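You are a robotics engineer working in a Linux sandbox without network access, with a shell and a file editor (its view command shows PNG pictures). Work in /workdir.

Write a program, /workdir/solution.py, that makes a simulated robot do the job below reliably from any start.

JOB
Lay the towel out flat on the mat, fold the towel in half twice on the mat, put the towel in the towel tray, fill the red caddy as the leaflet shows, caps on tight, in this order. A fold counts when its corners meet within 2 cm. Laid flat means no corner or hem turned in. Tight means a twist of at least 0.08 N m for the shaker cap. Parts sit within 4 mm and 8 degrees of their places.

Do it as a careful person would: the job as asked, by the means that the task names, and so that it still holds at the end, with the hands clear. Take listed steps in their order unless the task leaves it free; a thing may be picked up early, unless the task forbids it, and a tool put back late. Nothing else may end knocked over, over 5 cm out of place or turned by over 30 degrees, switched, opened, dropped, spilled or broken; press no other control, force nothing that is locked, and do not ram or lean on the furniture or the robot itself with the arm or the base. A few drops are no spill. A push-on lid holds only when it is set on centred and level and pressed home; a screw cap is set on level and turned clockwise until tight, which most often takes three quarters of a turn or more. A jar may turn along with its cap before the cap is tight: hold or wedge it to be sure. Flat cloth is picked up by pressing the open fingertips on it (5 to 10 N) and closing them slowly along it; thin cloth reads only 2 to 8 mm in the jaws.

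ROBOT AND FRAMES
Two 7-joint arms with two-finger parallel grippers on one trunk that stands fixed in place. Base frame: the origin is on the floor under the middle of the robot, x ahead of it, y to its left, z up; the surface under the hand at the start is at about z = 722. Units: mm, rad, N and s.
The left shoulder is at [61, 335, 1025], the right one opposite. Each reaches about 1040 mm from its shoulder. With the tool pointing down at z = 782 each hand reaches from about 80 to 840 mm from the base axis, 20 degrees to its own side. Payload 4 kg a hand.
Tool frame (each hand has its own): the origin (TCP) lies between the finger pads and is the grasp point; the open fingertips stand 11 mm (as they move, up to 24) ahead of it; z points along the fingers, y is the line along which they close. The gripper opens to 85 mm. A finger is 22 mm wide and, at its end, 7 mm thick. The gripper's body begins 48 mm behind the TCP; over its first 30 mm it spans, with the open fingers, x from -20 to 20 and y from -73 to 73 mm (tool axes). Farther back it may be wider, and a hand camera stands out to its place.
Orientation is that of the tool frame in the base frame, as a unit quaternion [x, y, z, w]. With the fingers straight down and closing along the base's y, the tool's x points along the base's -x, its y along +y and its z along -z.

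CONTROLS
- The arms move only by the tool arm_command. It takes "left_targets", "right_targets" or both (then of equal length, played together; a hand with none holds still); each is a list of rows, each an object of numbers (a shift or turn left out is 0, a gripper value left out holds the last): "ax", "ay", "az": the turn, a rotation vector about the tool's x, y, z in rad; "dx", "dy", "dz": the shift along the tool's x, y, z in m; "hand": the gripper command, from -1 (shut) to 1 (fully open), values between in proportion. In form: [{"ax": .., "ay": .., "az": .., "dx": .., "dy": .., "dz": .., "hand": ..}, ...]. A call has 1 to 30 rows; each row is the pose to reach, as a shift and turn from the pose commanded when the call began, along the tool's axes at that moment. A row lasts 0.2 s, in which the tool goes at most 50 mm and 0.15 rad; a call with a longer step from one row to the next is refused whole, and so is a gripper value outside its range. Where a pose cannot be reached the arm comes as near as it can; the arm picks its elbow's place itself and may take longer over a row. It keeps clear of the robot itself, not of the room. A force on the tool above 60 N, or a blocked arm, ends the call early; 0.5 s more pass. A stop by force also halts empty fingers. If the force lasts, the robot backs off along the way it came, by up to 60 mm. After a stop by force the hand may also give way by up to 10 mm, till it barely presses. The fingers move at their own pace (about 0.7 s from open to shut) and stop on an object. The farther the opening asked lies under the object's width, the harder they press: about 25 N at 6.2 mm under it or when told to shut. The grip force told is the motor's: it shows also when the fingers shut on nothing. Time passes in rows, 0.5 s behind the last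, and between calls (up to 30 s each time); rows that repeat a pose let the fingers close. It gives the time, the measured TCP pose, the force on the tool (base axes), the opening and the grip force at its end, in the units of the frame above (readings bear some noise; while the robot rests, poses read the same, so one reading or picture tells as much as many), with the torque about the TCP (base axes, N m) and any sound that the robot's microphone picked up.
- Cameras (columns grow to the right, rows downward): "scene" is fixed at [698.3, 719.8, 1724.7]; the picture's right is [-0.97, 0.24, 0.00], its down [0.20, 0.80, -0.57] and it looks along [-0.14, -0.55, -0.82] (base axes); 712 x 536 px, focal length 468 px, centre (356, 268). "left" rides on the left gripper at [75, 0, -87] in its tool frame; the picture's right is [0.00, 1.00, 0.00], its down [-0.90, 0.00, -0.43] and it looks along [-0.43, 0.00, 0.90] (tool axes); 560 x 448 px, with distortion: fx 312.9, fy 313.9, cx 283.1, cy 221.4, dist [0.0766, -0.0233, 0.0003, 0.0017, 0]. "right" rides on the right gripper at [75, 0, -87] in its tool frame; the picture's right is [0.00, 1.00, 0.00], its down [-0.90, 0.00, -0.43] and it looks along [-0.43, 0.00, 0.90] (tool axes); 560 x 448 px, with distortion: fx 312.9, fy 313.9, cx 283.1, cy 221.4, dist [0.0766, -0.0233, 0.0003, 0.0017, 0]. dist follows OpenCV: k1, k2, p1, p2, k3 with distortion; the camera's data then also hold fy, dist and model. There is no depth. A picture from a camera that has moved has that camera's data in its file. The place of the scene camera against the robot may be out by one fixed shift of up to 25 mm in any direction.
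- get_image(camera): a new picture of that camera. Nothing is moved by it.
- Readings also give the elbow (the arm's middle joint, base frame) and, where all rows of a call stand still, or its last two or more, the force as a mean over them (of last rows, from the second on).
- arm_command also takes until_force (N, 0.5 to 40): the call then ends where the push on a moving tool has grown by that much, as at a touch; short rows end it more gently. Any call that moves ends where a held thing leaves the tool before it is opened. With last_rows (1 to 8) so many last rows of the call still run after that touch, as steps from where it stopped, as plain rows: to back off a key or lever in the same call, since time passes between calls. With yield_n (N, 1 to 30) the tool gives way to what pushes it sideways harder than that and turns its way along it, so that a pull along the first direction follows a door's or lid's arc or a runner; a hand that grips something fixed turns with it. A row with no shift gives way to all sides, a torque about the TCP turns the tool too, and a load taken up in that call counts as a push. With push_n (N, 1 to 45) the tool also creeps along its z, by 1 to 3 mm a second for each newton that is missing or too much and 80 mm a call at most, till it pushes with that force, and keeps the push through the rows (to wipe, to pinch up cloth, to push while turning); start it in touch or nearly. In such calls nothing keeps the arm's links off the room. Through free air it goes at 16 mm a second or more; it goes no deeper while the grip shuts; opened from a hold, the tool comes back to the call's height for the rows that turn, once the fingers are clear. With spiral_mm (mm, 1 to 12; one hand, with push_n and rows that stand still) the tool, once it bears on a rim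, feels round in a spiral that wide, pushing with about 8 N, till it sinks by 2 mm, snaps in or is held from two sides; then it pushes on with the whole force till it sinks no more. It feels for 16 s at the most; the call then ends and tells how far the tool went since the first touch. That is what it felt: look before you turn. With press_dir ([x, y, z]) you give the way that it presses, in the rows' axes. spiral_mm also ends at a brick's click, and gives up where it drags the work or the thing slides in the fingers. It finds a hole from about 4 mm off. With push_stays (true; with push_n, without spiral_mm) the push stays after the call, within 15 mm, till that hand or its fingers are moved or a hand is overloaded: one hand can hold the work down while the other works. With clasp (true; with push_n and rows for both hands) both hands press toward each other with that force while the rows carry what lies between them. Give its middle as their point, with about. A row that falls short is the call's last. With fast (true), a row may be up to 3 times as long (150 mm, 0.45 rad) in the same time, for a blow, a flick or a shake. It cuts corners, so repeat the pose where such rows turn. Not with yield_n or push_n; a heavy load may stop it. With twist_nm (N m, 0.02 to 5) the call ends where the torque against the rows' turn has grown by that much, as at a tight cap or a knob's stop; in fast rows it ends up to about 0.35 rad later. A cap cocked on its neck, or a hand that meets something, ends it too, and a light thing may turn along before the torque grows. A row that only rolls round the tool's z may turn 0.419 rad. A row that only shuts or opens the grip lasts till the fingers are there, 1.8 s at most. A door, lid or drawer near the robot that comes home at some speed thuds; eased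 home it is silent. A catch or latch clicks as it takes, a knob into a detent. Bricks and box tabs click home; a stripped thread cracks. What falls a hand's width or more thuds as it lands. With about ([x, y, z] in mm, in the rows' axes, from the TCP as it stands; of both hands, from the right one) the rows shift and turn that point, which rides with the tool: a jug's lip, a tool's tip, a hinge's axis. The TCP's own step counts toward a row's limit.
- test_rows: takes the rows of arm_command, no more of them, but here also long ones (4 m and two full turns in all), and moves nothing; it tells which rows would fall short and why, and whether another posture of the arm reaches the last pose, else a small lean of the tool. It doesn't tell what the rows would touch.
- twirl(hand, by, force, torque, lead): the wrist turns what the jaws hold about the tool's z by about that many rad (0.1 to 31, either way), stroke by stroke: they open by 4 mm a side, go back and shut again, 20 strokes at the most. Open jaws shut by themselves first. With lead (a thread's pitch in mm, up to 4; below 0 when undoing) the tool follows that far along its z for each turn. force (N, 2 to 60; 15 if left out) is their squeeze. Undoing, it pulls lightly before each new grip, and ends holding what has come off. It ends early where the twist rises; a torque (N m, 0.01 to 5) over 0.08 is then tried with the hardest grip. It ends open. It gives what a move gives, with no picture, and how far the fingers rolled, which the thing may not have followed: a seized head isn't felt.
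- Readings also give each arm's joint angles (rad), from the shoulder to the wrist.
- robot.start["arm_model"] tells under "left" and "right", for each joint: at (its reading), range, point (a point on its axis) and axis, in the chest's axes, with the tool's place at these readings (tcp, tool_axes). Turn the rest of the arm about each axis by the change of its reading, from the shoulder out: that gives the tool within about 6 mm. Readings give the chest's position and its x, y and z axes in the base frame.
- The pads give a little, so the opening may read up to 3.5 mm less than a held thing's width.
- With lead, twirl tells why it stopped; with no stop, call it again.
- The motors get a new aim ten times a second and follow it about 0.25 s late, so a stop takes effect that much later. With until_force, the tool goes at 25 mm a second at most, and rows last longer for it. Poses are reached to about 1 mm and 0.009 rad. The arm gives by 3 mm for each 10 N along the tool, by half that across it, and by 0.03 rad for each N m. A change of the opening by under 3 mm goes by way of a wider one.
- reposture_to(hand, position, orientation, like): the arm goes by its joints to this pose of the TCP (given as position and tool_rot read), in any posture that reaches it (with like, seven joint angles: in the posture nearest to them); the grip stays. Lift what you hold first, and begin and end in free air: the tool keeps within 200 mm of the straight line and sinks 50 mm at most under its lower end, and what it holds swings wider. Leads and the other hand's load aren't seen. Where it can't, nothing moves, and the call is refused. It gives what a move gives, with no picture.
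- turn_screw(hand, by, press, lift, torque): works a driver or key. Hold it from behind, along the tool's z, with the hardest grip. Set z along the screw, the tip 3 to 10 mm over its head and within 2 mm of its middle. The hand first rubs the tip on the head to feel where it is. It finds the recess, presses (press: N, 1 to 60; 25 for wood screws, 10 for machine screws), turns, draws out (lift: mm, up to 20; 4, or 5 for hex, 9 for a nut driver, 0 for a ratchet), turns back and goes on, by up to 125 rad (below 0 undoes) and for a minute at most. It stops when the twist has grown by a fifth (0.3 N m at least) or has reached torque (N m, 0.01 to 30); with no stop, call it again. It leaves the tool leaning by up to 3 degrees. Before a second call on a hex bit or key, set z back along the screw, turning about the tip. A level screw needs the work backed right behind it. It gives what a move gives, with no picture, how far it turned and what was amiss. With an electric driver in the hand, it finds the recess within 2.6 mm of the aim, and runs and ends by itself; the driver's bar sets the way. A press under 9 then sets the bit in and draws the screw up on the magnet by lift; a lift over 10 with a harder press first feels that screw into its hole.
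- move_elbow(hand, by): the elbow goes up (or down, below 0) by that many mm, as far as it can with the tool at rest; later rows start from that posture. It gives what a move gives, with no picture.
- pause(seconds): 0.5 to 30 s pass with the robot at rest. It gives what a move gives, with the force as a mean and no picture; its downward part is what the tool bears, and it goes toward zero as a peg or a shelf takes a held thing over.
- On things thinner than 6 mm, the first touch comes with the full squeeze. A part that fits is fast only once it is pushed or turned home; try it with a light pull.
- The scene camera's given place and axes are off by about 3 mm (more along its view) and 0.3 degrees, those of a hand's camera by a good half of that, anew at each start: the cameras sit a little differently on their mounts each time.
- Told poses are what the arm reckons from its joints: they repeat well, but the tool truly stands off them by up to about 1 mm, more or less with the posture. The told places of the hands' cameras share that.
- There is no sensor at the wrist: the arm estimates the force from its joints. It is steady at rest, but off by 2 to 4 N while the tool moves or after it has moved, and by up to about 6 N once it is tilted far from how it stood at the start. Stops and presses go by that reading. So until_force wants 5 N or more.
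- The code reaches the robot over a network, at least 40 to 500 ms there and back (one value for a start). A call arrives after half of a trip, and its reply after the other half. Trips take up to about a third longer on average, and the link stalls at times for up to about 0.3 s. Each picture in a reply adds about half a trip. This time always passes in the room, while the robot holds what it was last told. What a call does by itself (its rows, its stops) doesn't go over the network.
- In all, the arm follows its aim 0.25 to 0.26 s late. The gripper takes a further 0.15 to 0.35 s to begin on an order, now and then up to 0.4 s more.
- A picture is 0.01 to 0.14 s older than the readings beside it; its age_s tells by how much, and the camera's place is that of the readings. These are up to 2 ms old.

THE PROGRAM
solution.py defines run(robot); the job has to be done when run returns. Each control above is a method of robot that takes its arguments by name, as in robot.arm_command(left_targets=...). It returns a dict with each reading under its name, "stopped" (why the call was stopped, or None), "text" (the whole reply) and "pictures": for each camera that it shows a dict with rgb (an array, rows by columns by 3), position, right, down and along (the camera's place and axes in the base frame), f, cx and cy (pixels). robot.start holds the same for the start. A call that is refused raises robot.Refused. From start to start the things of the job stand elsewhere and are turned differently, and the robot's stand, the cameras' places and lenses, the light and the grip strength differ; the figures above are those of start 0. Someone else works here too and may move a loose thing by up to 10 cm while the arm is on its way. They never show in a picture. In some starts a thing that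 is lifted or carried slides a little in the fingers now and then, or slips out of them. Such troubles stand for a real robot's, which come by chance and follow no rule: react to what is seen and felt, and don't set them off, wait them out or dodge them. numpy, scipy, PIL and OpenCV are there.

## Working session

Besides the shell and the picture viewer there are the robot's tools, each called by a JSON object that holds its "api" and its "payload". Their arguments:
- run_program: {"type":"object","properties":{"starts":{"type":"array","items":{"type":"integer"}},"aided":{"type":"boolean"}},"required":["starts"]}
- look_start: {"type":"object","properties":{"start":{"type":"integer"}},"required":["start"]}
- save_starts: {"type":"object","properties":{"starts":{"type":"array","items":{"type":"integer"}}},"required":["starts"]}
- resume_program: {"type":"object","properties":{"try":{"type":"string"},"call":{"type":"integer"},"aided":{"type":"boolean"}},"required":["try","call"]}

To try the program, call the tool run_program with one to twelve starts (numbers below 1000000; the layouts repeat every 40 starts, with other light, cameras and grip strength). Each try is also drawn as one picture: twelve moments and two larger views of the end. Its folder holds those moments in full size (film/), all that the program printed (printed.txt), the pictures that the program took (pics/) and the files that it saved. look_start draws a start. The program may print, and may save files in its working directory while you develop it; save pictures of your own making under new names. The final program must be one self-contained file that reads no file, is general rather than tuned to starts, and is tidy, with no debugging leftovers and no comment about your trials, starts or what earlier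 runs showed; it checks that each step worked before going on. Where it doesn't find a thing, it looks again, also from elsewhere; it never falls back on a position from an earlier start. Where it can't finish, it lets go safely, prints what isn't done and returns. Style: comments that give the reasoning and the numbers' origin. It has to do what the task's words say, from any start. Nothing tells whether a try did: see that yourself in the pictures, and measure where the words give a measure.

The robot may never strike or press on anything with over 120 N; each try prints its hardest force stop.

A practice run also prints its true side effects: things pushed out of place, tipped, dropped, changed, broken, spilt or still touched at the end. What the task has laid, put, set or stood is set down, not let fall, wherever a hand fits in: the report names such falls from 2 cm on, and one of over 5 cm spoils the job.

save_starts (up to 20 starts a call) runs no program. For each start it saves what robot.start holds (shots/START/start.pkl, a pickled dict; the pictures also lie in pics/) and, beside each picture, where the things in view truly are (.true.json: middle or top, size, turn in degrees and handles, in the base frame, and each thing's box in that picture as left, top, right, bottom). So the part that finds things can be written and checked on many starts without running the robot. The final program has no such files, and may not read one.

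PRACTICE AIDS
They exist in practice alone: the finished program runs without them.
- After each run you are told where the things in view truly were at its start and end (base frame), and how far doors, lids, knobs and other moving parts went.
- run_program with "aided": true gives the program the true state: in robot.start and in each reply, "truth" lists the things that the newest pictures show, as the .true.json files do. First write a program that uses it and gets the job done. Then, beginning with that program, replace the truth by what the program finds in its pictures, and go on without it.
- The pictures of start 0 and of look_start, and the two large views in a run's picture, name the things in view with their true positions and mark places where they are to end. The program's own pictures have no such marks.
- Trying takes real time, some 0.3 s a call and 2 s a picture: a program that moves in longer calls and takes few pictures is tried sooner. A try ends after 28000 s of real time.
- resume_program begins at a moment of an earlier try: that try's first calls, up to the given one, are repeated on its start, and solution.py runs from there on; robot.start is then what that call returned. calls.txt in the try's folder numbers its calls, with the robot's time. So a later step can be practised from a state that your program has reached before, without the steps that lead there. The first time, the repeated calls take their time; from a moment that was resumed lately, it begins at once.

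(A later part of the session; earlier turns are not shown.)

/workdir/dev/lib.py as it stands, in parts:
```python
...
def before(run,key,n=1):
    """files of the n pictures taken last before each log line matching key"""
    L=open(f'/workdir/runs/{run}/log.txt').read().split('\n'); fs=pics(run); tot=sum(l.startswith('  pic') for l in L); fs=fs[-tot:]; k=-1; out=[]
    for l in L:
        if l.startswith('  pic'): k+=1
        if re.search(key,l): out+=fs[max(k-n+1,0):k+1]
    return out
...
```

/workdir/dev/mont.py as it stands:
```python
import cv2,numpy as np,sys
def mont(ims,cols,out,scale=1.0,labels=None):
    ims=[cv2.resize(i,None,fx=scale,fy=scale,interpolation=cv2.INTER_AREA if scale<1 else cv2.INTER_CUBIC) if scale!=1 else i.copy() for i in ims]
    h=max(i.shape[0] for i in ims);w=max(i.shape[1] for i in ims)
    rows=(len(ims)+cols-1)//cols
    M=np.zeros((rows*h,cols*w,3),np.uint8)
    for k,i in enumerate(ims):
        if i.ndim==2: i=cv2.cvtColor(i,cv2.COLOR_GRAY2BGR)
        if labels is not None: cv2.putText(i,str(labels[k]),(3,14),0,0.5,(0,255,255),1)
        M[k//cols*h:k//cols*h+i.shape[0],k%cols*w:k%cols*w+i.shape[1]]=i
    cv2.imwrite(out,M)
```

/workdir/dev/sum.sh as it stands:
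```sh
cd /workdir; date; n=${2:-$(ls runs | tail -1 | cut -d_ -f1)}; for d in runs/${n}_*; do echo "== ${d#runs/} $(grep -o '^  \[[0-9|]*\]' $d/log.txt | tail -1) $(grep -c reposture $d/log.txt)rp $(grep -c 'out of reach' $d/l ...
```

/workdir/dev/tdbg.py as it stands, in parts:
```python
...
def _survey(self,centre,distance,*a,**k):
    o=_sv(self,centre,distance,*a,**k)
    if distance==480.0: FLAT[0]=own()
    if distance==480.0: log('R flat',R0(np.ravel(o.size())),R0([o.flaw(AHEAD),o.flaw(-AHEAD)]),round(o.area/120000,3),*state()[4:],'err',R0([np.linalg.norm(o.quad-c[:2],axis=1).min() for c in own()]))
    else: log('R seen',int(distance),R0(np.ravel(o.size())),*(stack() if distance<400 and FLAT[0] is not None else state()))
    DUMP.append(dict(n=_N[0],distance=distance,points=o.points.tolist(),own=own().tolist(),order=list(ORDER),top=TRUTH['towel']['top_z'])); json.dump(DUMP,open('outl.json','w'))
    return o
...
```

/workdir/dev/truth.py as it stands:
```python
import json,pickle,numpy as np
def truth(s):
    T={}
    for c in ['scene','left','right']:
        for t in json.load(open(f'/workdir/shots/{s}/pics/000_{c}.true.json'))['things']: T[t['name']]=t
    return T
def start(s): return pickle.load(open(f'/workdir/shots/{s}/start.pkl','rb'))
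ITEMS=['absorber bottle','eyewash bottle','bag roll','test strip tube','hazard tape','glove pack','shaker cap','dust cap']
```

{"api": "run_program", "payload": {"starts": [0,1,7,10,13,14,16,18,20,25,32,33], "aided": true}}

```text
start 0: the program ran to its end; ended at 524 s after 234 calls; force stops 0; side effects: none; picture: runs/057_start0/film.png
truly, at the start (base frame, mm): towel middle [850.0, 152.0, 740.0], its own corners [[795.0, 213.0, 723.0], [898.0, 227.0, 723.0], [889.0, 139.0, 754.0], [771.0, 48.0, 723.0]], 30% lying open; mat top [650.0, 5.0, 722.0], turned -90.0 degrees; tray top [560.0, -390.0, 724.0], turned -90.0 degrees; spill kit caddy middle [448.0, 384.0, 736.0], turned -92.0 degrees; absorber bottle middle [869.0, 449.0, 757.0], turned 42.0 degrees; eyewash bottle middle [611.0, 376.0, 757.0], turned 120.0 degrees; bag roll middle [719.0, 213.0, 757.0], turned 67.0 degrees; test strip tube middle [697.0, 548.0, 750.0], turned -3.0 degrees; hazard tape middle [697.0, 366.0, 729.0], turned 6.0 degrees; glove pack middle [549.0, 237.0, 752.0], turned -119.0 degrees; shaker cap middle [634.0, 449.0, 727.0], turned -110.0 degrees; dust cap middle [640.0, 544.0, 730.0], turned 150.0 degrees
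truly, at the end (base frame, mm): towel middle [552.0, -81.0, 725.0], its own corners [[469.0, 68.0, 723.0], [461.0, -224.0, 723.0], [455.0, -234.0, 728.0], [456.0, 60.0, 723.0]], 50% lying open; mat top [650.0, 5.0, 722.0], turned -90.0 degrees; tray top [560.0, -390.0, 724.0], turned -90.0 degrees; spill kit caddy middle [448.0, 384.0, 736.0], turned -92.0 degrees; absorber bottle middle [869.0, 449.0, 757.0], turned 42.0 degrees; eyewash bottle middle [611.0, 376.0, 757.0], turned 120.0 degrees; bag roll middle [719.0, 213.0, 757.0], turned 67.0 degrees; test strip tube middle [697.0, 548.0, 750.0], turned -3.0 degrees; hazard tape middle [697.0, 366.0, 729.0], turned 6.0 degrees; glove pack middle [549.0, 237.0, 752.0], turned -119.0 degrees; shaker cap middle [634.0, 449.0, 727.0], turned -110.0 degrees; dust cap middle [640.0, 544.0, 730.0], turned 150.0 degrees; towel tray middle [560.0, -390.0, 735.0], turned -90.0 degrees; lockout padlock middle [490.0, -743.0, 755.0], turned -8.0 degrees

start 1: the program ran to its end; ended at 207 s after 100 calls; force stops 0; side effects: none; picture: runs/057_start1/film.png
truly, at the start (base frame, mm): towel middle [773.0, 80.0, 743.0], its own corners [[738.0, 155.0, 725.0], [832.0, 108.0, 728.0], [798.0, 44.0, 767.0], [674.0, -12.0, 723.0]], 27% lying open; mat top [650.0, 5.0, 722.0], turned -90.0 degrees; tray top [560.0, -390.0, 724.0], turned -90.0 degrees; spill kit caddy middle [492.0, 299.0, 738.0], turned -126.0 degrees; absorber bottle middle [862.0, 295.0, 757.0], turned 87.0 degrees; eyewash bottle middle [719.0, 444.0, 757.0], turned -5.0 degrees; bag roll middle [774.0, 395.0, 755.0], turned -167.0 degrees; test strip tube middle [630.0, 402.0, 750.0], turned -101.0 degrees; hazard tape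 middle [661.0, 311.0, 729.0], turned 166.0 degrees; glove pack middle [814.0, 521.0, 750.0], turned 11.0 degrees; shaker cap middle [547.0, 494.0, 727.0], turned 113.0 degrees; dust cap middle [628.0, 224.0, 732.0], turned 76.0 degrees; towel tray middle [560.0, -390.0, 735.0], turned -90.0 degrees
truly, at the end (base frame, mm): towel middle [550.0, -86.0, 725.0], its own corners [[455.0, 62.0, 724.0], [454.0, -231.0, 728.0], [457.0, -234.0, 723.0], [460.0, 62.0, 723.0]], 50% lying open; mat top [650.0, 5.0, 722.0], turned -90.0 degrees; tray top [560.0, -390.0, 724.0], turned -90.0 degrees; spill kit caddy middle [492.0, 299.0, 738.0], turned -126.0 degrees; absorber bottle middle [862.0, 295.0, 757.0], turned 87.0 degrees; eyewash bottle middle [719.0, 444.0, 757.0], turned -5.0 degrees; bag roll middle [774.0, 395.0, 755.0], turned -167.0 degrees; test strip tube middle [630.0, 402.0, 750.0], turned -101.0 degrees; hazard tape middle [661.0, 311.0, 729.0], turned 166.0 degrees; glove pack middle [814.0, 521.0, 750.0], turned 11.0 degrees; shaker cap middle [547.0, 494.0, 727.0], turned 113.0 degrees; dust cap middle [628.0, 224.0, 732.0], turned 76.0 degrees; towel tray middle [560.0, -390.0, 735.0], turned -90.0 degrees; lockout padlock middle [490.0, -743.0, 755.0], turned -8.0 degrees

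start 7: the program ran to its end; ended at 224 s after 109 calls; force stops 0; side effects: none; picture: runs/057_start7/film.png
truly, at the start (base frame, mm): towel middle [827.0, 97.0, 737.0], its own corners [[784.0, 151.0, 723.0], [883.0, 137.0, 721.0], [845.0, 71.0, 763.0], [695.0, -9.0, 723.0]], 34% lying open; mat top [600.0, 5.0, 722.0], turned -90.0 degrees; tray top [510.0, -390.0, 724.0], turned -90.0 degrees; spill kit caddy middle [425.0, 488.0, 736.0], turned 70.0 degrees; absorber bottle middle [824.0, 383.0, 757.0], turned 133.0 degrees; eyewash bottle middle [806.0, 298.0, 757.0], turned 26.0 degrees; bag roll middle [683.0, 412.0, 755.0], turned -2.0 degrees; test strip tube middle [627.0, 297.0, 750.0], turned 115.0 degrees; hazard tape middle [716.0, 282.0, 731.0], turned -86.0 degrees; glove pack middle [577.0, 356.0, 750.0], turned 153.0 degrees; shaker cap middle [610.0, 432.0, 727.0], turned 118.0 degrees; dust cap middle [659.0, 355.0, 730.0], turned 137.0 degrees; towel tray middle [510.0, -390.0, 735.0], turned -90.0 degrees
truly, at the end (base frame, mm): towel middle [504.0, -84.0, 725.0], its own corners [[409.0, 62.0, 723.0], [408.0, -232.0, 725.0], [412.0, -229.0, 723.0], [429.0, 47.0, 723.0]], 50% lying open; mat top [600.0, 5.0, 722.0], turned -90.0 degrees; tray top [510.0, -390.0, 724.0], turned -90.0 degrees; spill kit caddy middle [425.0, 488.0, 736.0], turned 70.0 degrees; absorber bottle middle [824.0, 383.0, 757.0], turned 133.0 degrees; eyewash bottle middle [806.0, 298.0, 757.0], turned 26.0 degrees; bag roll middle [683.0, 412.0, 755.0], turned -2.0 degrees; test strip tube middle [627.0, 297.0, 750.0], turned 115.0 degrees; hazard tape middle [716.0, 282.0, 731.0], turned -86.0 degrees; glove pack middle [577.0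, 356.0, 750.0], turned 153.0 degrees; shaker cap middle [610.0, 432.0, 727.0], turned 118.0 degrees; dust cap middle [659.0, 355.0, 730.0], turned 137.0 degrees; towel tray middle [510.0, -390.0, 735.0], turned -90.0 degrees; lockout padlock middle [440.0, -743.0, 755.0], turned -8.0 degrees

start 10: the program ran to its end; ended at 226 s after 110 calls; force stops 0; side effects: none; picture: runs/057_start10/film.png
truly, at the start (base frame, mm): towel middle [685.0, 140.0, 743.0], its own corners [[641.0, 212.0, 723.0], [746.0, 191.0, 733.0], [724.0, 143.0, 760.0], [604.0, 42.0, 725.0]], 24% lying open; mat top [600.0, 5.0, 722.0], turned -90.0 degrees; tray top [510.0, -390.0, 724.0], turned -90.0 degrees; spill kit caddy middle [430.0, 446.0, 736.0], turned -89.0 degrees; absorber bottle middle [680.0, 283.0, 759.0], turned 126.0 degrees; eyewash bottle middle [714.0, 393.0, 757.0], turned -126.0 degrees; bag roll middle [678.0, 553.0, 755.0], turned -75.0 degrees; test strip tube middle [588.0, 332.0, 750.0], turned -141.0 degrees; hazard tape middle [811.0, 352.0, 729.0], turned 99.0 degrees; glove pack middle [616.0, 404.0, 750.0], turned -115.0 degrees; shaker cap middle [529.0, 232.0, 729.0], turned 126.0 degrees; dust cap middle [545.0, 536.0, 730.0], turned -144.0 degrees; towel tray middle [510.0, -390.0, 735.0], turned -90.0 degrees
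truly, at the end (base frame, mm): towel middle [502.0, -86.0, 725.0], its own corners [[404.0, 60.0, 725.0], [411.0, -234.0, 733.0], [411.0, -232.0, 723.0], [410.0, 62.0, 723.0]], 50% lying open; mat top [600.0, 5.0, 722.0], turned -90.0 degrees; tray top [510.0, -390.0, 724.0], turned -90.0 degrees; spill kit caddy middle [430.0, 446.0, 736.0], turned -89.0 degrees; absorber bottle middle [680.0, 283.0, 759.0], turned 126.0 degrees; eyewash bottle middle [714.0, 393.0, 757.0], turned -126.0 degrees; bag roll middle [678.0, 553.0, 755.0], turned -75.0 degrees; test strip tube middle [588.0, 332.0, 750.0], turned -141.0 degrees; hazard tape middle [811.0, 352.0, 729.0], turned 99.0 degrees; glove pack middle [616.0, 404.0, 750.0], turned -115.0 degrees; shaker cap middle [529.0, 232.0, 729.0], turned 126.0 degrees; dust cap middle [545.0, 536.0, 730.0], turned -144.0 degrees; towel tray middle [510.0, -390.0, 735.0], turned -90.0 degrees; lockout padlock middle [440.0, -743.0, 755.0], turned -8.0 degrees

start 13: the program ran to its end; ended at 382 s after 201 calls; force stops 0; side effects: none; picture: runs/057_start13/film.png
truly, at the start (base frame, mm): towel middle [655.0, 200.0, 741.0], its own corners [[585.0, 239.0, 723.0], [691.0, 276.0, 726.0], [715.0, 212.0, 743.0], [595.0, 60.0, 723.0]], 29% lying open; mat top [500.0, 5.0, 722.0], turned -90.0 degrees; tray top [410.0, -390.0, 724.0], turned -90.0 degrees; spill kit caddy middle [309.0, 363.0, 736.0], turned -87.0 degrees; absorber bottle middle [727.0, 312.0, 757.0], turned 139.0 degrees; eyewash bottle middle [643.0, 549.0, 757.0], turned 50.0 degrees; bag roll middle [485.0, 322.0, 755.0], turned -156.0 degrees; test strip tube middle [615.0, 465.0, 750.0], turned 8.0 degrees; hazard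 tape middle [621.0, 346.0, 729.0], turned 171.0 degrees; glove pack middle [443.0, 182.0, 752.0], turned 169.0 degrees; shaker cap middle [498.0, 487.0, 727.0], turned -117.0 degrees; dust cap middle [470.0, 404.0, 730.0], turned -107.0 degrees
truly, at the end (base frame, mm): towel middle [481.0, -88.0, 725.0], its own corners [[390.0, 64.0, 723.0], [391.0, -234.0, 723.0], [386.0, -241.0, 723.0], [392.0, 53.0, 736.0]], 50% lying open; mat top [500.0, 5.0, 722.0], turned -90.0 degrees; tray top [410.0, -390.0, 724.0], turned -90.0 degrees; spill kit caddy middle [309.0, 363.0, 736.0], turned -87.0 degrees; absorber bottle middle [727.0, 312.0, 757.0], turned 139.0 degrees; eyewash bottle middle [643.0, 549.0, 757.0], turned 50.0 degrees; bag roll middle [485.0, 322.0, 755.0], turned -156.0 degrees; test strip tube middle [615.0, 465.0, 750.0], turned 8.0 degrees; hazard tape middle [621.0, 346.0, 729.0], turned 171.0 degrees; glove pack middle [443.0, 182.0, 752.0], turned 169.0 degrees; shaker cap middle [498.0, 487.0, 727.0], turned -117.0 degrees; dust cap middle [470.0, 404.0, 730.0], turned -107.0 degrees; towel tray middle [410.0, -390.0, 735.0], turned -90.0 degrees; pocket lamp middle [423.0, -758.0, 753.0], turned -90.0 degrees; lockout padlock middle [340.0, -743.0, 755.0], turned -8.0 degrees; leaflet middle [753.0, -430.0, 804.0], turned -92.0 degrees

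start 14: the program ran to its end; ended at 516 s after 255 calls; force stops 0; side effects: none; picture: runs/057_start14/film.png
truly, at the start (base frame, mm): towel middle [747.0, 207.0, 740.0], its own corners [[707.0, 252.0, 723.0], [811.0, 253.0, 731.0], [778.0, 194.0, 752.0], [642.0, 101.0, 723.0]], 27% lying open; mat top [600.0, 105.0, 722.0], turned -90.0 degrees; tray top [510.0, -290.0, 724.0], turned -90.0 degrees; spill kit caddy middle [508.0, 307.0, 738.0], turned -141.0 degrees; absorber bottle middle [627.0, 465.0, 757.0], turned 61.0 degrees; eyewash bottle middle [379.0, 590.0, 757.0], turned -78.0 degrees; bag roll middle [663.0, 271.0, 757.0], turned 88.0 degrees; test strip tube middle [369.0, 405.0, 750.0], turned 119.0 degrees; hazard tape middle [855.0, 511.0, 729.0], turned 47.0 degrees; glove pack middle [807.0, 383.0, 751.0], turned 74.0 degrees; shaker cap middle [686.0, 383.0, 727.0], turned -13.0 degrees; dust cap middle [678.0, 568.0, 730.0], turned 23.0 degrees
truly, at the end (base frame, mm): towel middle [499.0, 14.0, 725.0], its own corners [[401.0, -130.0, 729.0], [410.0, 153.0, 738.0], [410.0, 162.0, 723.0], [409.0, -132.0, 723.0]], 50% lying open; mat top [600.0, 105.0, 722.0], turned -90.0 degrees; tray top [510.0, -290.0, 724.0], turned -90.0 degrees; spill kit caddy middle [508.0, 307.0, 738.0], turned -141.0 degrees; absorber bottle middle [627.0, 465.0, 757.0], turned 61.0 degrees; eyewash bottle middle [379.0, 590.0, 757.0], turned -78.0 degrees; bag roll middle [663.0, 271.0, 757.0], turned 88.0 degrees; test strip tube middle [369.0, 405.0, 750.0], turned 119.0 degrees; hazard tape middle [855.0, 511.0, 729.0], turned 47.0 degrees; glove pack middle [807.0, 383.0, 751.0], turned 74.0 degrees; shaker cap middle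 [686.0, 383.0, 727.0], turned -13.0 degrees; dust cap middle [678.0, 568.0, 730.0], turned 23.0 degrees; towel tray middle [510.0, -290.0, 735.0], turned -90.0 degrees; lockout padlock middle [440.0, -643.0, 755.0], turned -8.0 degrees

start 16: the program ran to its end; ended at 850 s after 382 calls; force stops 0; side effects: none; picture: runs/057_start16/film.png
truly, at the start (base frame, mm): towel middle [786.0, 178.0, 742.0], its own corners [[728.0, 250.0, 723.0], [838.0, 291.0, 744.0], [816.0, 202.0, 742.0], [724.0, 36.0, 723.0]], 27% lying open; mat top [600.0, 5.0, 722.0], turned -90.0 degrees; tray top [510.0, -390.0, 724.0], turned -90.0 degrees; spill kit caddy middle [412.0, 425.0, 736.0], turned 86.0 degrees; absorber bottle middle [557.0, 277.0, 759.0], turned -101.0 degrees; eyewash bottle middle [675.0, 411.0, 757.0], turned 19.0 degrees; bag roll middle [769.0, 290.0, 755.0], turned 40.0 degrees; test strip tube middle [553.0, 545.0, 750.0], turned -62.0 degrees; hazard tape middle [725.0, 540.0, 729.0], turned -163.0 degrees; glove pack middle [535.0, 412.0, 750.0], turned 71.0 degrees; shaker cap middle [374.0, 204.0, 729.0], turned 176.0 degrees; dust cap middle [688.0, 317.0, 730.0], turned -74.0 degrees
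truly, at the end (base frame, mm): towel middle [504.0, -84.0, 725.0], its own corners [[414.0, -233.0, 723.0], [410.0, 61.0, 723.0], [407.0, 65.0, 725.0], [409.0, -230.0, 730.0]], 51% lying open; mat top [600.0, 5.0, 722.0], turned -90.0 degrees; tray top [510.0, -390.0, 724.0], turned -90.0 degrees; spill kit caddy middle [412.0, 425.0, 736.0], turned 86.0 degrees; absorber bottle middle [557.0, 277.0, 759.0], turned -101.0 degrees; eyewash bottle middle [675.0, 411.0, 757.0], turned 19.0 degrees; bag roll middle [769.0, 290.0, 755.0], turned 40.0 degrees; test strip tube middle [553.0, 545.0, 750.0], turned -62.0 degrees; hazard tape middle [725.0, 540.0, 729.0], turned -163.0 degrees; glove pack middle [535.0, 412.0, 750.0], turned 71.0 degrees; shaker cap middle [374.0, 204.0, 729.0], turned 176.0 degrees; dust cap middle [688.0, 317.0, 730.0], turned -74.0 degrees; towel tray middle [510.0, -390.0, 735.0], turned -90.0 degrees; lockout padlock middle [440.0, -743.0, 755.0], turned -8.0 degrees

start 18: the program ran to its end; ended at 218 s after 88 calls; force stops 0; side effects: none; picture: runs/057_start18/film.png
truly, at the start (base frame, mm): towel middle [742.0, 134.0, 739.0], its own corners [[700.0, 191.0, 723.0], [806.0, 162.0, 723.0], [793.0, 112.0, 737.0], [599.0, 59.0, 723.0]], 31% lying open; mat top [600.0, 5.0, 722.0], turned -90.0 degrees; tray top [510.0, -390.0, 724.0], turned -90.0 degrees; spill kit caddy middle [395.0, 357.0, 736.0], turned -91.0 degrees; absorber bottle middle [559.0, 444.0, 757.0], turned -112.0 degrees; eyewash bottle middle [747.0, 298.0, 757.0], turned -8.0 degrees; bag roll middle [752.0, 488.0, 755.0], turned -99.0 degrees; test strip tube middle [507.0, 565.0, 750.0], turned -132.0 degrees; hazard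 tape middle [599.0, 370.0, 729.0], turned -95.0 degrees; glove pack middle [603.0, 240.0, 752.0], turned -131.0 degrees; shaker cap middle [708.0, 558.0, 727.0], turned -67.0 degrees; dust cap middle [511.0, 298.0, 730.0], turned 180.0 degrees; towel tray middle [510.0, -390.0, 735.0], turned -90.0 degrees
truly, at the end (base frame, mm): towel middle [504.0, -88.0, 725.0], its own corners [[407.0, 59.0, 725.0], [411.0, -239.0, 723.0], [416.0, -232.0, 723.0], [415.0, 62.0, 723.0]], 50% lying open; mat top [600.0, 5.0, 722.0], turned -90.0 degrees; tray top [510.0, -390.0, 724.0], turned -90.0 degrees; spill kit caddy middle [395.0, 357.0, 736.0], turned -91.0 degrees; absorber bottle middle [559.0, 444.0, 757.0], turned -112.0 degrees; eyewash bottle middle [747.0, 298.0, 757.0], turned -8.0 degrees; bag roll middle [752.0, 488.0, 755.0], turned -99.0 degrees; test strip tube middle [507.0, 565.0, 750.0], turned -132.0 degrees; hazard tape middle [599.0, 370.0, 729.0], turned -95.0 degrees; glove pack middle [603.0, 240.0, 752.0], turned -131.0 degrees; shaker cap middle [708.0, 558.0, 727.0], turned -67.0 degrees; dust cap middle [511.0, 298.0, 730.0], turned 180.0 degrees; towel tray middle [510.0, -390.0, 735.0], turned -90.0 degrees; lockout padlock middle [440.0, -743.0, 755.0], turned -8.0 degrees

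start 20: the program ran to its end; ended at 387 s after 196 calls; force stops 0; side effects: none; picture: runs/057_start20/film.png
truly, at the start (base frame, mm): towel middle [740.0, 95.0, 741.0], its own corners [[681.0, 182.0, 723.0], [796.0, 161.0, 723.0], [761.0, 43.0, 776.0], [618.0, -40.0, 723.0]], 35% lying open; mat top [600.0, 5.0, 722.0], turned -90.0 degrees; tray top [510.0, -390.0, 724.0], turned -90.0 degrees; spill kit caddy middle [417.0, 263.0, 738.0], turned -85.0 degrees; absorber bottle middle [620.0, 425.0, 757.0], turned 53.0 degrees; eyewash bottle middle [796.0, 312.0, 757.0], turned 23.0 degrees; bag roll middle [609.0, 565.0, 755.0], turned 14.0 degrees; test strip tube middle [754.0, 476.0, 750.0], turned -14.0 degrees; hazard tape middle [658.0, 292.0, 729.0], turned -43.0 degrees; glove pack middle [579.0, 285.0, 751.0], turned 13.0 degrees; shaker cap middle [471.0, 483.0, 727.0], turned -51.0 degrees; towel tray middle [510.0, -390.0, 735.0], turned -90.0 degrees
truly, at the end (base frame, mm): towel middle [571.0, -317.0, 741.0], its own corners [[628.0, -361.0, 725.0], [374.0, -342.0, 725.0], [565.0, -376.0, 725.0], [633.0, -207.0, 723.0]], 35% lying open; mat top [600.0, 5.0, 722.0], turned -90.0 degrees; tray top [510.0, -390.0, 724.0], turned -90.0 degrees; spill kit caddy middle [417.0, 263.0, 738.0], turned -85.0 degrees; absorber bottle middle [620.0, 425.0, 757.0], turned 53.0 degrees; eyewash bottle middle [796.0, 312.0, 757.0], turned 23.0 degrees; bag roll middle [609.0, 565.0, 755.0], turned 14.0 degrees; test strip tube middle [754.0, 476.0, 750.0], turned -14.0 degrees; hazard tape middle [658.0, 292.0, 729.0], turned -43.0 degrees; glove pack middle [579.0, 285.0, 751.0], turned 13.0 degrees; shaker cap middle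 [471.0, 483.0, 727.0], turned -51.0 degrees; dust cap middle [770.0, 190.0, 732.0], turned 19.0 degrees; towel tray middle [510.0, -390.0, 735.0], turned -90.0 degrees; lockout padlock middle [440.0, -743.0, 755.0], turned -8.0 degrees

start 25: the program ran to its end; ended at 220 s after 100 calls; force stops 0; side effects: none; picture: runs/057_start25/film.png
truly, at the start (base frame, mm): towel middle [661.0, 81.0, 741.0], its own corners [[633.0, 163.0, 726.0], [719.0, 104.0, 723.0], [773.0, 0.0, 723.0], [561.0, 1.0, 723.0]], 31% lying open; mat top [500.0, 5.0, 722.0], turned -90.0 degrees; tray top [410.0, -390.0, 724.0], turned -90.0 degrees; spill kit caddy middle [383.0, 272.0, 738.0], turned 107.0 degrees; absorber bottle middle [779.0, 361.0, 757.0], turned 99.0 degrees; eyewash bottle middle [459.0, 419.0, 757.0], turned -31.0 degrees; bag roll middle [324.0, 459.0, 755.0], turned 87.0 degrees; test strip tube middle [526.0, 299.0, 750.0], turned 159.0 degrees; hazard tape middle [654.0, 278.0, 731.0], turned 41.0 degrees; glove pack middle [267.0, 464.0, 750.0], turned 139.0 degrees; shaker cap middle [632.0, 390.0, 727.0], turned -176.0 degrees; dust cap middle [640.0, 507.0, 730.0], turned 12.0 degrees
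truly, at the end (base frame, mm): towel middle [482.0, -88.0, 725.0], its own corners [[388.0, 63.0, 724.0], [385.0, -235.0, 724.0], [389.0, -234.0, 723.0], [394.0, 60.0, 723.0]], 50% lying open; mat top [500.0, 5.0, 722.0], turned -90.0 degrees; tray top [410.0, -390.0, 724.0], turned -90.0 degrees; spill kit caddy middle [383.0, 272.0, 738.0], turned 107.0 degrees; absorber bottle middle [779.0, 361.0, 757.0], turned 99.0 degrees; eyewash bottle middle [459.0, 419.0, 757.0], turned -31.0 degrees; bag roll middle [324.0, 459.0, 755.0], turned 87.0 degrees; test strip tube middle [526.0, 299.0, 750.0], turned 159.0 degrees; hazard tape middle [654.0, 278.0, 731.0], turned 41.0 degrees; glove pack middle [267.0, 464.0, 750.0], turned 139.0 degrees; shaker cap middle [632.0, 390.0, 727.0], turned -176.0 degrees; dust cap middle [640.0, 507.0, 730.0], turned 12.0 degrees; towel tray middle [410.0, -390.0, 735.0], turned -90.0 degrees; pocket lamp middle [423.0, -758.0, 753.0], turned -90.0 degrees; lockout padlock middle [340.0, -743.0, 755.0], turned -8.0 degrees

start 32: the program ran to its end; ended at 130 s after 76 calls; force stops 0; side effects: sk cloth is still touched; picture: runs/057_start32/film.png
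truly, at the start (base frame, mm): towel middle [856.0, 262.0, 741.0], its own corners [[813.0, 313.0, 723.0], [918.0, 324.0, 723.0], [889.0, 218.0, 759.0], [730.0, 187.0, 723.0]], 29% lying open; mat top [650.0, 105.0, 722.0], turned -90.0 degrees; tray top [560.0, -290.0, 724.0], turned -90.0 degrees; spill kit caddy middle [458.0, 593.0, 736.0], turned -79.0 degrees; absorber bottle middle [689.0, 655.0, 757.0], turned 165.0 degrees; eyewash bottle middle [644.0, 386.0, 757.0], turned 165.0 degrees; bag roll middle [672.0, 552.0, 755.0], turned -104.0 degrees; test strip tube middle [492.0, 385.0, 750.0], turned 87.0 degrees; hazard tape middle [779.0, 336.0, 731.0], turned -10.0 degrees; glove pack middle [429.0, 436.0, 750.0], turned -140.0 degrees; shaker cap middle [546.0, 347.0, 729.0], turned 37.0 degrees; dust cap middle [678.0, 440.0, 730.0], turned -178.0 degrees
truly, at the end (base frame, mm): towel middle [635.0, 22.0, 1065.0], its own corners [[645.0, -30.0, 1076.0], [637.0, -7.0, 1246.0], [646.0, 64.0, 911.0], [601.0, 46.0, 838.0]], 13% lying open; mat top [650.0, 105.0, 722.0], turned -90.0 degrees; spill kit caddy middle [458.0, 593.0, 736.0], turned -79.0 degrees; absorber bottle middle [689.0, 655.0, 757.0], turned 165.0 degrees; eyewash bottle middle [644.0, 386.0, 757.0], turned 165.0 degrees; bag roll middle [672.0, 552.0, 755.0], turned -104.0 degrees; test strip tube middle [492.0, 385.0, 750.0], turned 87.0 degrees; hazard tape middle [779.0, 336.0, 731.0], turned -10.0 degrees; glove pack middle [429.0, 436.0, 750.0], turned -140.0 degrees; shaker cap middle [546.0, 347.0, 729.0], turned 37.0 degrees; dust cap middle [678.0, 440.0, 730.0], turned -178.0 degrees

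start 33: the program ran to its end; ended at 390 s after 211 calls; force stops 0; side effects: none; picture: runs/057_start33/film.png
truly, at the start (base frame, mm): towel middle [726.0, 143.0, 741.0], its own corners [[688.0, 221.0, 724.0], [793.0, 186.0, 727.0], [771.0, 120.0, 751.0], [602.0, 68.0, 723.0]], 29% lying open; mat top [600.0, 5.0, 722.0], turned -90.0 degrees; tray top [510.0, -390.0, 724.0], turned -90.0 degrees; spill kit caddy middle [407.0, 414.0, 736.0], turned -95.0 degrees; absorber bottle middle [543.0, 345.0, 757.0], turned 128.0 degrees; eyewash bottle middle [630.0, 492.0, 757.0], turned -85.0 degrees; bag roll middle [527.0, 561.0, 755.0], turned -170.0 degrees; test strip tube middle [631.0, 406.0, 750.0], turned 55.0 degrees; hazard tape middle [717.0, 450.0, 729.0], turned 165.0 degrees; glove pack middle [644.0, 342.0, 750.0], turned -156.0 degrees; shaker cap middle [503.0, 196.0, 729.0], turned -33.0 degrees; towel tray middle [510.0, -390.0, 735.0], turned -90.0 degrees
truly, at the end (base frame, mm): towel middle [498.0, -86.0, 725.0], its own corners [[408.0, 61.0, 723.0], [410.0, -233.0, 723.0], [406.0, -238.0, 725.0], [402.0, 58.0, 729.0]], 51% lying open; mat top [600.0, 5.0, 722.0], turned -90.0 degrees; tray top [510.0, -390.0, 724.0], turned -90.0 degrees; spill kit caddy middle [407.0, 414.0, 736.0], turned -95.0 degrees; absorber bottle middle [543.0, 345.0, 757.0], turned 128.0 degrees; eyewash bottle middle [630.0, 492.0, 757.0], turned -85.0 degrees; bag roll middle [527.0, 561.0, 755.0], turned -170.0 degrees; test strip tube middle [631.0, 406.0, 750.0], turned 55.0 degrees; hazard tape middle [717.0, 450.0, 729.0], turned 165.0 degrees; glove pack middle [644.0, 342.0, 750.0], turned -156.0 degrees; shaker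 cap middle [503.0, 196.0, 729.0], turned -33.0 degrees; dust cap middle [725.0, 144.0, 732.0], turned 39.0 degrees; towel tray middle [510.0, -390.0, 735.0], turned -90.0 degrees; lockout padlock middle [440.0, -743.0, 755.0], turned -8.0 degrees; pocket lamp middle [523.0, -758.0, 753.0], turned -90.0 degrees
```

```bash
cd /workdir && bash dev/sum.sh '^R (flat|seen 3|SET|EXC|mis|w)' 057 330 | sed "s/'//g" | cut -c1-260
```

```text
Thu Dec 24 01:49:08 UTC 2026
== 057_start0   [523|1202] 0rp 0oor
R flat [346,376,227,201] [24,28] 0.637 0.67 32 err [15,20,5,91]
R SETBACK the towel doesnt lie flat
R flat [323,388,203,162] [14,12] 0.53 0.56 43 err [9,111,70,9]
R SETBACK the towel doesnt lie flat
R flat [389,388,291,292] [6,4] 0.943 0.98 15 err [10,2,5,4]
R w [2.5,2.9] 
R seen 380 [198,196,293,303] pairs [13,8] [6,10]
== 057_start1   [207|458] 0rp 0oor
R flat [384,388,287,291] [5,4] 0.93 0.97 8 err [2,5,5,4]
R flat [391,392,292,288] [3,3] 0.946 0.99 10 err [3,3,3,2]
R w [2.9,2.9] 
R seen 380 [197,198,292,295] pairs [5,0] [3,-3]
== 057_start10   [226|499] 0rp 0oor
R flat [392,383,287,290] [4,5] 0.935 0.97 10 err [1,6,5,0]
R flat [392,394,291,292] [3,2] 0.956 1.0 10 err [5,4,3,1]
R w [2.8,2.8] 
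R seen 380 [199,198,294,295] pairs [6,2] [0,2]
== 057_start13   [381|876] 1rp 0oor
R flat [355,388,245,205] [12,5] 0.695 0.72 32 err [85,2,12,18]
R SETBACK the towel doesnt lie flat
R flat [373,394,281,275] [7,13] 0.885 0.92 27 err [4,2,6,18]
R flat [394,396,292,289] [2,5] 0.954 0.99 13 err [1,4,2,7]
R w [2.9,2.9] 
R seen 380 [197,198,291,303] pairs [-2,11] [5,7]
== 057_start14   [516|1164] 0rp 0oor
R flat [377,387,288,292] [6,4] 0.923 0.97 16 err [5,4,1,11]
R flat [396,379,261,301] [23,27] 0.886 0.93 30 err [1,40,53,2]
R SETBACK the towel doesnt lie flat
R flat [357,388,223,96] [25,36] 0.474 0.51 38 err [39,16,5,118]
R SETBACK the towel doesnt lie flat
R flat [385,385,287,292] [10,9] 0.923 0.97 18 err [2,12,2,4]
R flat [387,391,287,287] [5,6] 0.929 0.97 13 err [9,5,6,0]
R w [2.8,2.8] 
R seen 380 [197,196,291,295] pairs [0,9] [8,-2]
== 057_start16   [850|1836] 1rp 0oor
R SETBACK the left hand doesnt hold the towel
R flat [277,287,298,386] [13,53] 0.758 0.79 35 err [14,69,23,13]
R SETBACK the towel doesnt lie flat
R flat [379,389,274,292] [8,3] 0.908 0.94 19 err [4,1,6,2]
R flat [384,395,280,292] [17,9] 0.914 0.95 27 err [7,7,26,3]
R flat [380,395,269,290] [14,13] 0.891 0.93 31 err [4,7,33,4]
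R flat [385,393,283,293] [8,17] 0.927 0.96 16 err [4,31,5,1]
R flat [395,394,289,294] [4,9] 0.954 0.99 11 err [3,6,3,2]
R flat [379,396,286,288] [4,13] 0.923 0.95 17 err [9,14,6,2]
R SETBACK the towel doesnt lie flat
R flat [380,387,287,292] [3,5] 0.924 0.96 17 err [2,0,1,4]
R flat [391,391,292,292] [4,3] 0.95 0.99 10 err [3,1,2,3]
R w [2.9,2.9] 
R seen 380 [199,198,293,299] pairs [3,-4] [5,-3]
== 057_start18   [217|446] 1rp 2oor
R flat [387,391,287,293] [5,3] 0.938 0.97 11 err [1,2,2,4]
R w [2.8,3.2] 
R seen 380 [197,198,290,300] pairs [8,3] [5,7]
== 057_start20   [387|865] 0rp 0oor
R flat [384,395,261,123] [10,3] 0.612 0.64 27 err [110,2,3,10]
R SETBACK the towel doesnt lie flat
R flat [288,207,190,249] [44,56] 0.286 0.31 39 err [48,30,88,55]
R SETBACK the towel doesnt lie flat
R SETBACK the towels third corner isnt in view
R SETBACK the towel isnt in view
== 057_start25   [220|472] 0rp 0oor
R flat [379,385,290,291] [5,20] 0.914 0.95 20 err [3,23,7,4]
R flat [394,396,293,294] [3,2] 0.965 0.99 7 err [1,2,2,1]
R w [2.8,2.8] 
R seen 380 [198,197,294,296] pairs [6,-3] [4,1]
== 057_start32   [130|278] 1rp 2oor
R SETBACK the fingers missed the towels lowest corner
R EXC  0.5)) for h in holders})|    ~~~~~~~~~~~^^^^^^^^^^^^^^^^^^^^^^^^^^^^^^^^^^^^^^^^^^^^^^^^^^^^^^^^^^^^^^^^^^^^^^^^^^^|  File "solution.py",line 319,in travel|    raise Setback("the %s hand cant get to %s" % (hand,np.round(pos)))|<run_path>.Setback: the ri
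== 057_start33   [390|902] 1rp 2oor
R flat [391,387,254,212] [10,6] 0.754 0.78 19 err [82,4,3,31]
R SETBACK the towel doesnt lie flat
R flat [363,396,282,296] [10,4] 0.907 0.94 25 err [17,8,1,3]
R flat [392,393,293,289] [7,4] 0.95 0.99 10 err [5,3,2,4]
R w [2.7,2.7] 
R seen 380 [197,200,292,300] pairs [6,3] [4,5]
== 057_start7   [224|500] 0rp 0oor
R flat [365,392,269,300] [14,7] 0.888 0.92 30 err [1,6,8,10]
R flat [393,395,287,293] [8,4] 0.95 0.99 18 err [1,2,4,10]
R w [2.3,2.7] 
R seen 380 [198,200,293,294] pairs [20,-15] [4,3]
```

```bash
cd /workdir && sed -i 's/order=list(ORDER)/order=[int(i) for i in ORDER]/' dev/tdbg.py && cd dev && python3 - <<'F'
from lib import *
ims=[];lab=[]
for r,idx in (('057_start0',[0,1]),('057_start13',[0]),('057_start14',[1,2]),('057_start20',[0,1]),('057_start33',[0]),('057_start16',[0])):
    fs=before(r,'^R flat')
    for i in idx: ims.append(cv2.imread(fs[i])[:330]); lab.append(r[4:]+' %d'%i)
mont(ims,3,'/workdir/dev/a.png',0.8,lab)
F
grep -n -B1 -A32 '^> find_diagonal' ../runs/057_start33/log.txt | head -0; awk '/^> find_diagonal/{f=1} f{print} /^R flat/{exit}' ../runs/057_start33/log.txt | grep -v 'n[0-9] . \[[0-9,-]*\]>[^ ]* w85' | cut -c1-210
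```

```text
> find_diagonal
  [66|112] n23 r [539,-271,1165]>[541,-271,1166] w85.2 F[1,1,0]  
  pic 11 right T [[557,-166,1261],[605,-170,1150],[583,-114,1147],[666,-131,1321]] 0.1 1456.0
  pic 12 right T [[557,-166,1261],[606,-171,1150],[583,-115,1147],[666,-130,1321]] 0.1 1456.0
  pic 13 right T [[557,-166,1261],[606,-170,1150],[582,-114,1147],[666,-130,1321]] 0.1 1456.0
  pic 14 right T [[557,-166,1261],[606,-170,1150],[583,-115,1146],[666,-131,1321]] 0.1 1456.0
  pic 15 right T [[557,-166,1261],[606,-170,1150],[583,-115,1146],[666,-131,1321]] 0.1 1456.0
  pic 16 right T [[557,-166,1261],[606,-170,1150],[582,-114,1147],[666,-130,1321]] 0.1 1456.0
  [80|158] n1 r [582,-110,1163]>[581,-110,1164] w2.7 F[0,0,0]  
  [81|168] n6 l [550,38,1220]>[548,37,1221] w3.3 F[1,0,1] r [550,-214,1220]>[550,-213,1220] w2.7 F[-1,4,-1]  
  [82|173] n2 l [550,-8,1220]>[551,-7,1220] w3.3 F[0,2,-2] r [550,-168,1220]>[549,-169,1221] w2.7 F[-2,-2,-2]  
  [84|179] n1 l [551,-7,1220]>[551,-7,1219] w60.0 F[0,2,-1]  
  [86|186] n6 l [530,192,1120]>[529,192,1121] w60.0 F[0,2,-2] r [590,-88,1430]>[590,-89,1430] w2.7 F[1,0,1]  
  [88|191] n3 l [539,95,1082]>[539,95,1082] w84.9 F[0,2,-3]  
  pic 17 left T [[511,-139,1284],[595,-70,1416],[585,-111,1423],[595,-76,1233]] 0.11 1470.0
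  [89|196] n2 l [472,76,1082]>[471,76,1083] w84.9 F[2,1,-1]  
  pic 18 left T [[507,-135,1284],[595,-70,1416],[585,-111,1423],[595,-75,1233]] 0.11 1470.0
  [91|200] n4 l [607,113,1082]>[607,113,1082] w84.9 F[0,0,-2]  
  pic 19 left T [[509,-137,1284],[595,-70,1416],[585,-111,1423],[595,-75,1233]] 0.11 1470.0
  [93|208] n6 l [539,95,1324]>[540,96,1324] w84.9 F[0,-1,-2]  
  pic 20 left T [[511,-138,1284],[595,-70,1416],[585,-111,1423],[595,-76,1233]] 0.11 1470.0
  [95|214] n2 l [472,76,1324]>[472,75,1325] w84.9 F[1,0,-2]  
  pic 21 left T [[511,-138,1284],[595,-70,1416],[585,-111,1423],[595,-76,1233]] 0.11 1470.0
  [97|219] n4 l [607,113,1324]>[606,114,1325] w84.9 F[0,1,-1]  
  pic 22 left T [[511,-138,1284],[595,-70,1416],[585,-111,1423],[596,-76,1233]] 0.11 1470.0
  [100|228] n7 l [627,-16,1239]>[627,-15,1240] w84.9 F[-1,0,-2]  
  [106|243] n1 l [627,-15,1240]>[626,-16,1240] w2.7 F[0,0,-2]  
  [108|252] n6 l [550,8,1220]>[550,8,1220] w2.4 F[1,2,-2] r [550,-184,1220]>[549,-184,1220] w2.7 F[-1,1,1]  
  [109|254] n1 l [550,-8,1220]>[550,-8,1220] w2.4 F[1,3,-1] r [550,-168,1220]>[551,-168,1221] w2.7 F[0,-1,0]  
  [110|259] n1 r [551,-168,1221]>[550,-168,1220] w60.9 F[-1,1,-1]  
  [113|266] n6 r [530,-368,1120]>[530,-369,1120] w60.3 F[-1,-1,1] l [590,-88,1430]>[591,-87,1430] w2.4 F[0,1,-2]  
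  pic 23 right T [[632,-138,1257],[542,-121,1111],[652,-139,1114],[568,-81,1322]] 0.12 1443.0
  pic 24 right T [[633,-142,1258],[545,-124,1111],[653,-145,1115],[569,-82,1322]] 0.12 1443.0
  pic 25 right T [[634,-141,1259],[546,-121,1111],[654,-143,1115],[569,-82,1322]] 0.12 1443.0
  pic 26 right T [[634,-140,1258],[546,-121,1111],[654,-141,1115],[569,-81,1322]] 0.12 1443.0
  pic 27 right T [[634,-141,1259],[546,-122,1111],[654,-143,1115],[569,-82,1322]] 0.12 1443.0
  pic 28 right T [[634,-141,1258],[546,-121,1111],[655,-142,1115],[569,-82,1322]] 0.12 1443.0
  [124|302] n1 r [548,-86,1132]>[548,-86,1132] w1.5 F[0,0,0]  
  [128|312] n6 l [550,55,1220]>[549,54,1219] w2.1 F[0,3,0] r [550,-231,1220]>[551,-231,1220] w1.5 F[-1,2,0]  
  [129|316] n2 l [550,2,1220]>[550,2,1221] w2.1 F[1,2,-3] r [550,-178,1220]>[550,-178,1220] w1.5 F[0,0,-2]  
  [130|321] n1 l [550,2,1221]>[550,2,1221] w60.0 F[-1,1,-3]  
  [133|327] n6 l [530,192,1120]>[530,192,1119] w60.0 F[0,2,-2] r [590,-88,1430]>[590,-88,1430] w1.5 F[-1,-1,0]  
  [135|331] n3 l [539,95,1082]>[540,95,1083] w84.9 F[0,0,-2]  
  pic 29 left T [[554,-100,1245],[590,-86,1414],[591,-28,1082],[627,1,1008]] 0.12 1454.0
  [136|335] n2 l [472,76,1082]>[472,76,1082] w84.9 F[1,0,-1]  
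  pic 30 left T [[554,-102,1245],[590,-86,1414],[588,-30,1082],[624,-2,1007]] 0.12 1454.0
  [137|339] n4 l [607,113,1082]>[608,113,1083] w84.9 F[0,0,-2]  
  pic 31 left T [[553,-102,1245],[590,-86,1414],[590,-31,1082],[626,-2,1007]] 0.11 1454.0
  [139|345] n6 l [625,-3,1026]>[625,-4,1025] w84.9 F[0,2,-2]  
  [142|350] n1 l [625,-4,1025]>[625,-4,1025] w2.1 F[0,1,-1]  
  [144|356] n7 l [550,112,1220]>[550,113,1220] w2.1 F[0,1,-2] r [550,-288,1220]>[550,-288,1220] w1.5 F[-1,1,2]  
  [147|363] n9 l [550,172,1220]>[551,170,1220] w2.1 F[0,-3,-2] r [550,-348,1220]>[551,-348,1220] w1.5 F[0,2,1] {'until_force': 6.0} 
< find_diagonal 511.0
> change_to_edge 511.0
  [149|367] n6 l [647,148,1000]>[647,149,1000] w2.1 F[-1,0,-1] r [647,-364,1000]>[646,-364,1000] w1.5 F[-1,3,1]  
  [152|374] n13 l [397,148,840]>[396,148,841] w2.1 F[0,0,-2] r [397,-364,795]>[397,-363,796] w1.5 F[1,1,1]  
  [153|377] n1 r [397,-363,796]>[397,-363,795] w50.4 F[-2,-1,0]  
  [154|380] n3 r [397,-363,925]>[397,-363,926] w50.1 F[-1,0,-2]  
  [159|387] n19 r [509,-43,920]>[508,-42,920] w85.2 F[0,2,-1]  
  pic 32 right T [[525,-139,726],[367,-246,723],[563,10,730],[397,149,858]] 0.43 866.0
  [160|391] n4 r [528,25,803]>[529,25,803] w50.4 F[1,0,0]  
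  [163|396] n10 r [528,25,758]>[528,24,757] w50.1 F[2,-1,2] {'until_force': 14.0} 
  [164|397] n2 r [528,25,748]>[528,25,748] w50.1 F[1,0,2]  
  [167|404] n10 r [510,42,748]>[512,43,747] w4.5 F[1,0,8] {'push_n': 7.0} 
  [168|408] n3 r [494,26,854]>[493,26,848] w2.4 F[-1,0,-1]  
< change_to_edge None
> draw_flat 1.0 194.0
  [173|421] n13 l [373,27,1175]>[374,27,1175] w1.5 F[0,2,1] r [373,-163,1178]>[373,-162,1178] w2.4 F[2,0,0]  
  [175|426] n10 l [373,63,1175]>[373,43,1176] w2.1 F[0,-2,-1] r [373,-199,1178]>[372,-177,1178] w2.4 F[2,2,0] {'until_force': 6.0} ["stopped in row 7 (right hand): the force on the tool changed by as much as wa
  [176|429] n4 l [262,40,1145]>[262,41,1145] w2.1 F[2,-1,0] r [262,-176,1148]>[262,-177,1147] w2.4 F[1,2,1]  
  [181|443] n23 l [723,40,772]>[724,43,773] w2.1 F[-1,-2,0] r [724,-176,772]>[724,-178,771] w2.4 F[0,4,1]  
  [183|448] n4 l [723,28,749]>[723,29,749] w2.1 F[0,1,-1] r [724,-164,749]>[723,-166,750] w2.4 F[0,-1,0]  
  [185|452] n1 l [723,29,749]>[723,29,749] w50.1 F[-2,2,0]  
  [187|459] n11 r [723,-208,750]>[723,-209,745] w54.3 F[0,0,-1] {'push_n': 5.0} 
  [189|462] n3 l [709,35,859]>[709,35,858] w50.1 F[-1,1,1] r [723,-209,855]>[724,-208,855] w54.3 F[-1,0,-1]  
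< draw_flat None
  [194|466] n22 l [540,-30,1105]>[542,-29,1106] w84.9 F[0,3,0] r [430,-468,1080]>[431,-468,1082] w85.2 F[0,1,0]  
  pic 33 left T [[372,-83,734],[351,-221,723],[739,-221,725],[742,6,733]] 0.78 741.0
R flat [391, 387, 254, 212] [10, 6] 0.754 0.78 19 err [82, 4, 3, 31]
```

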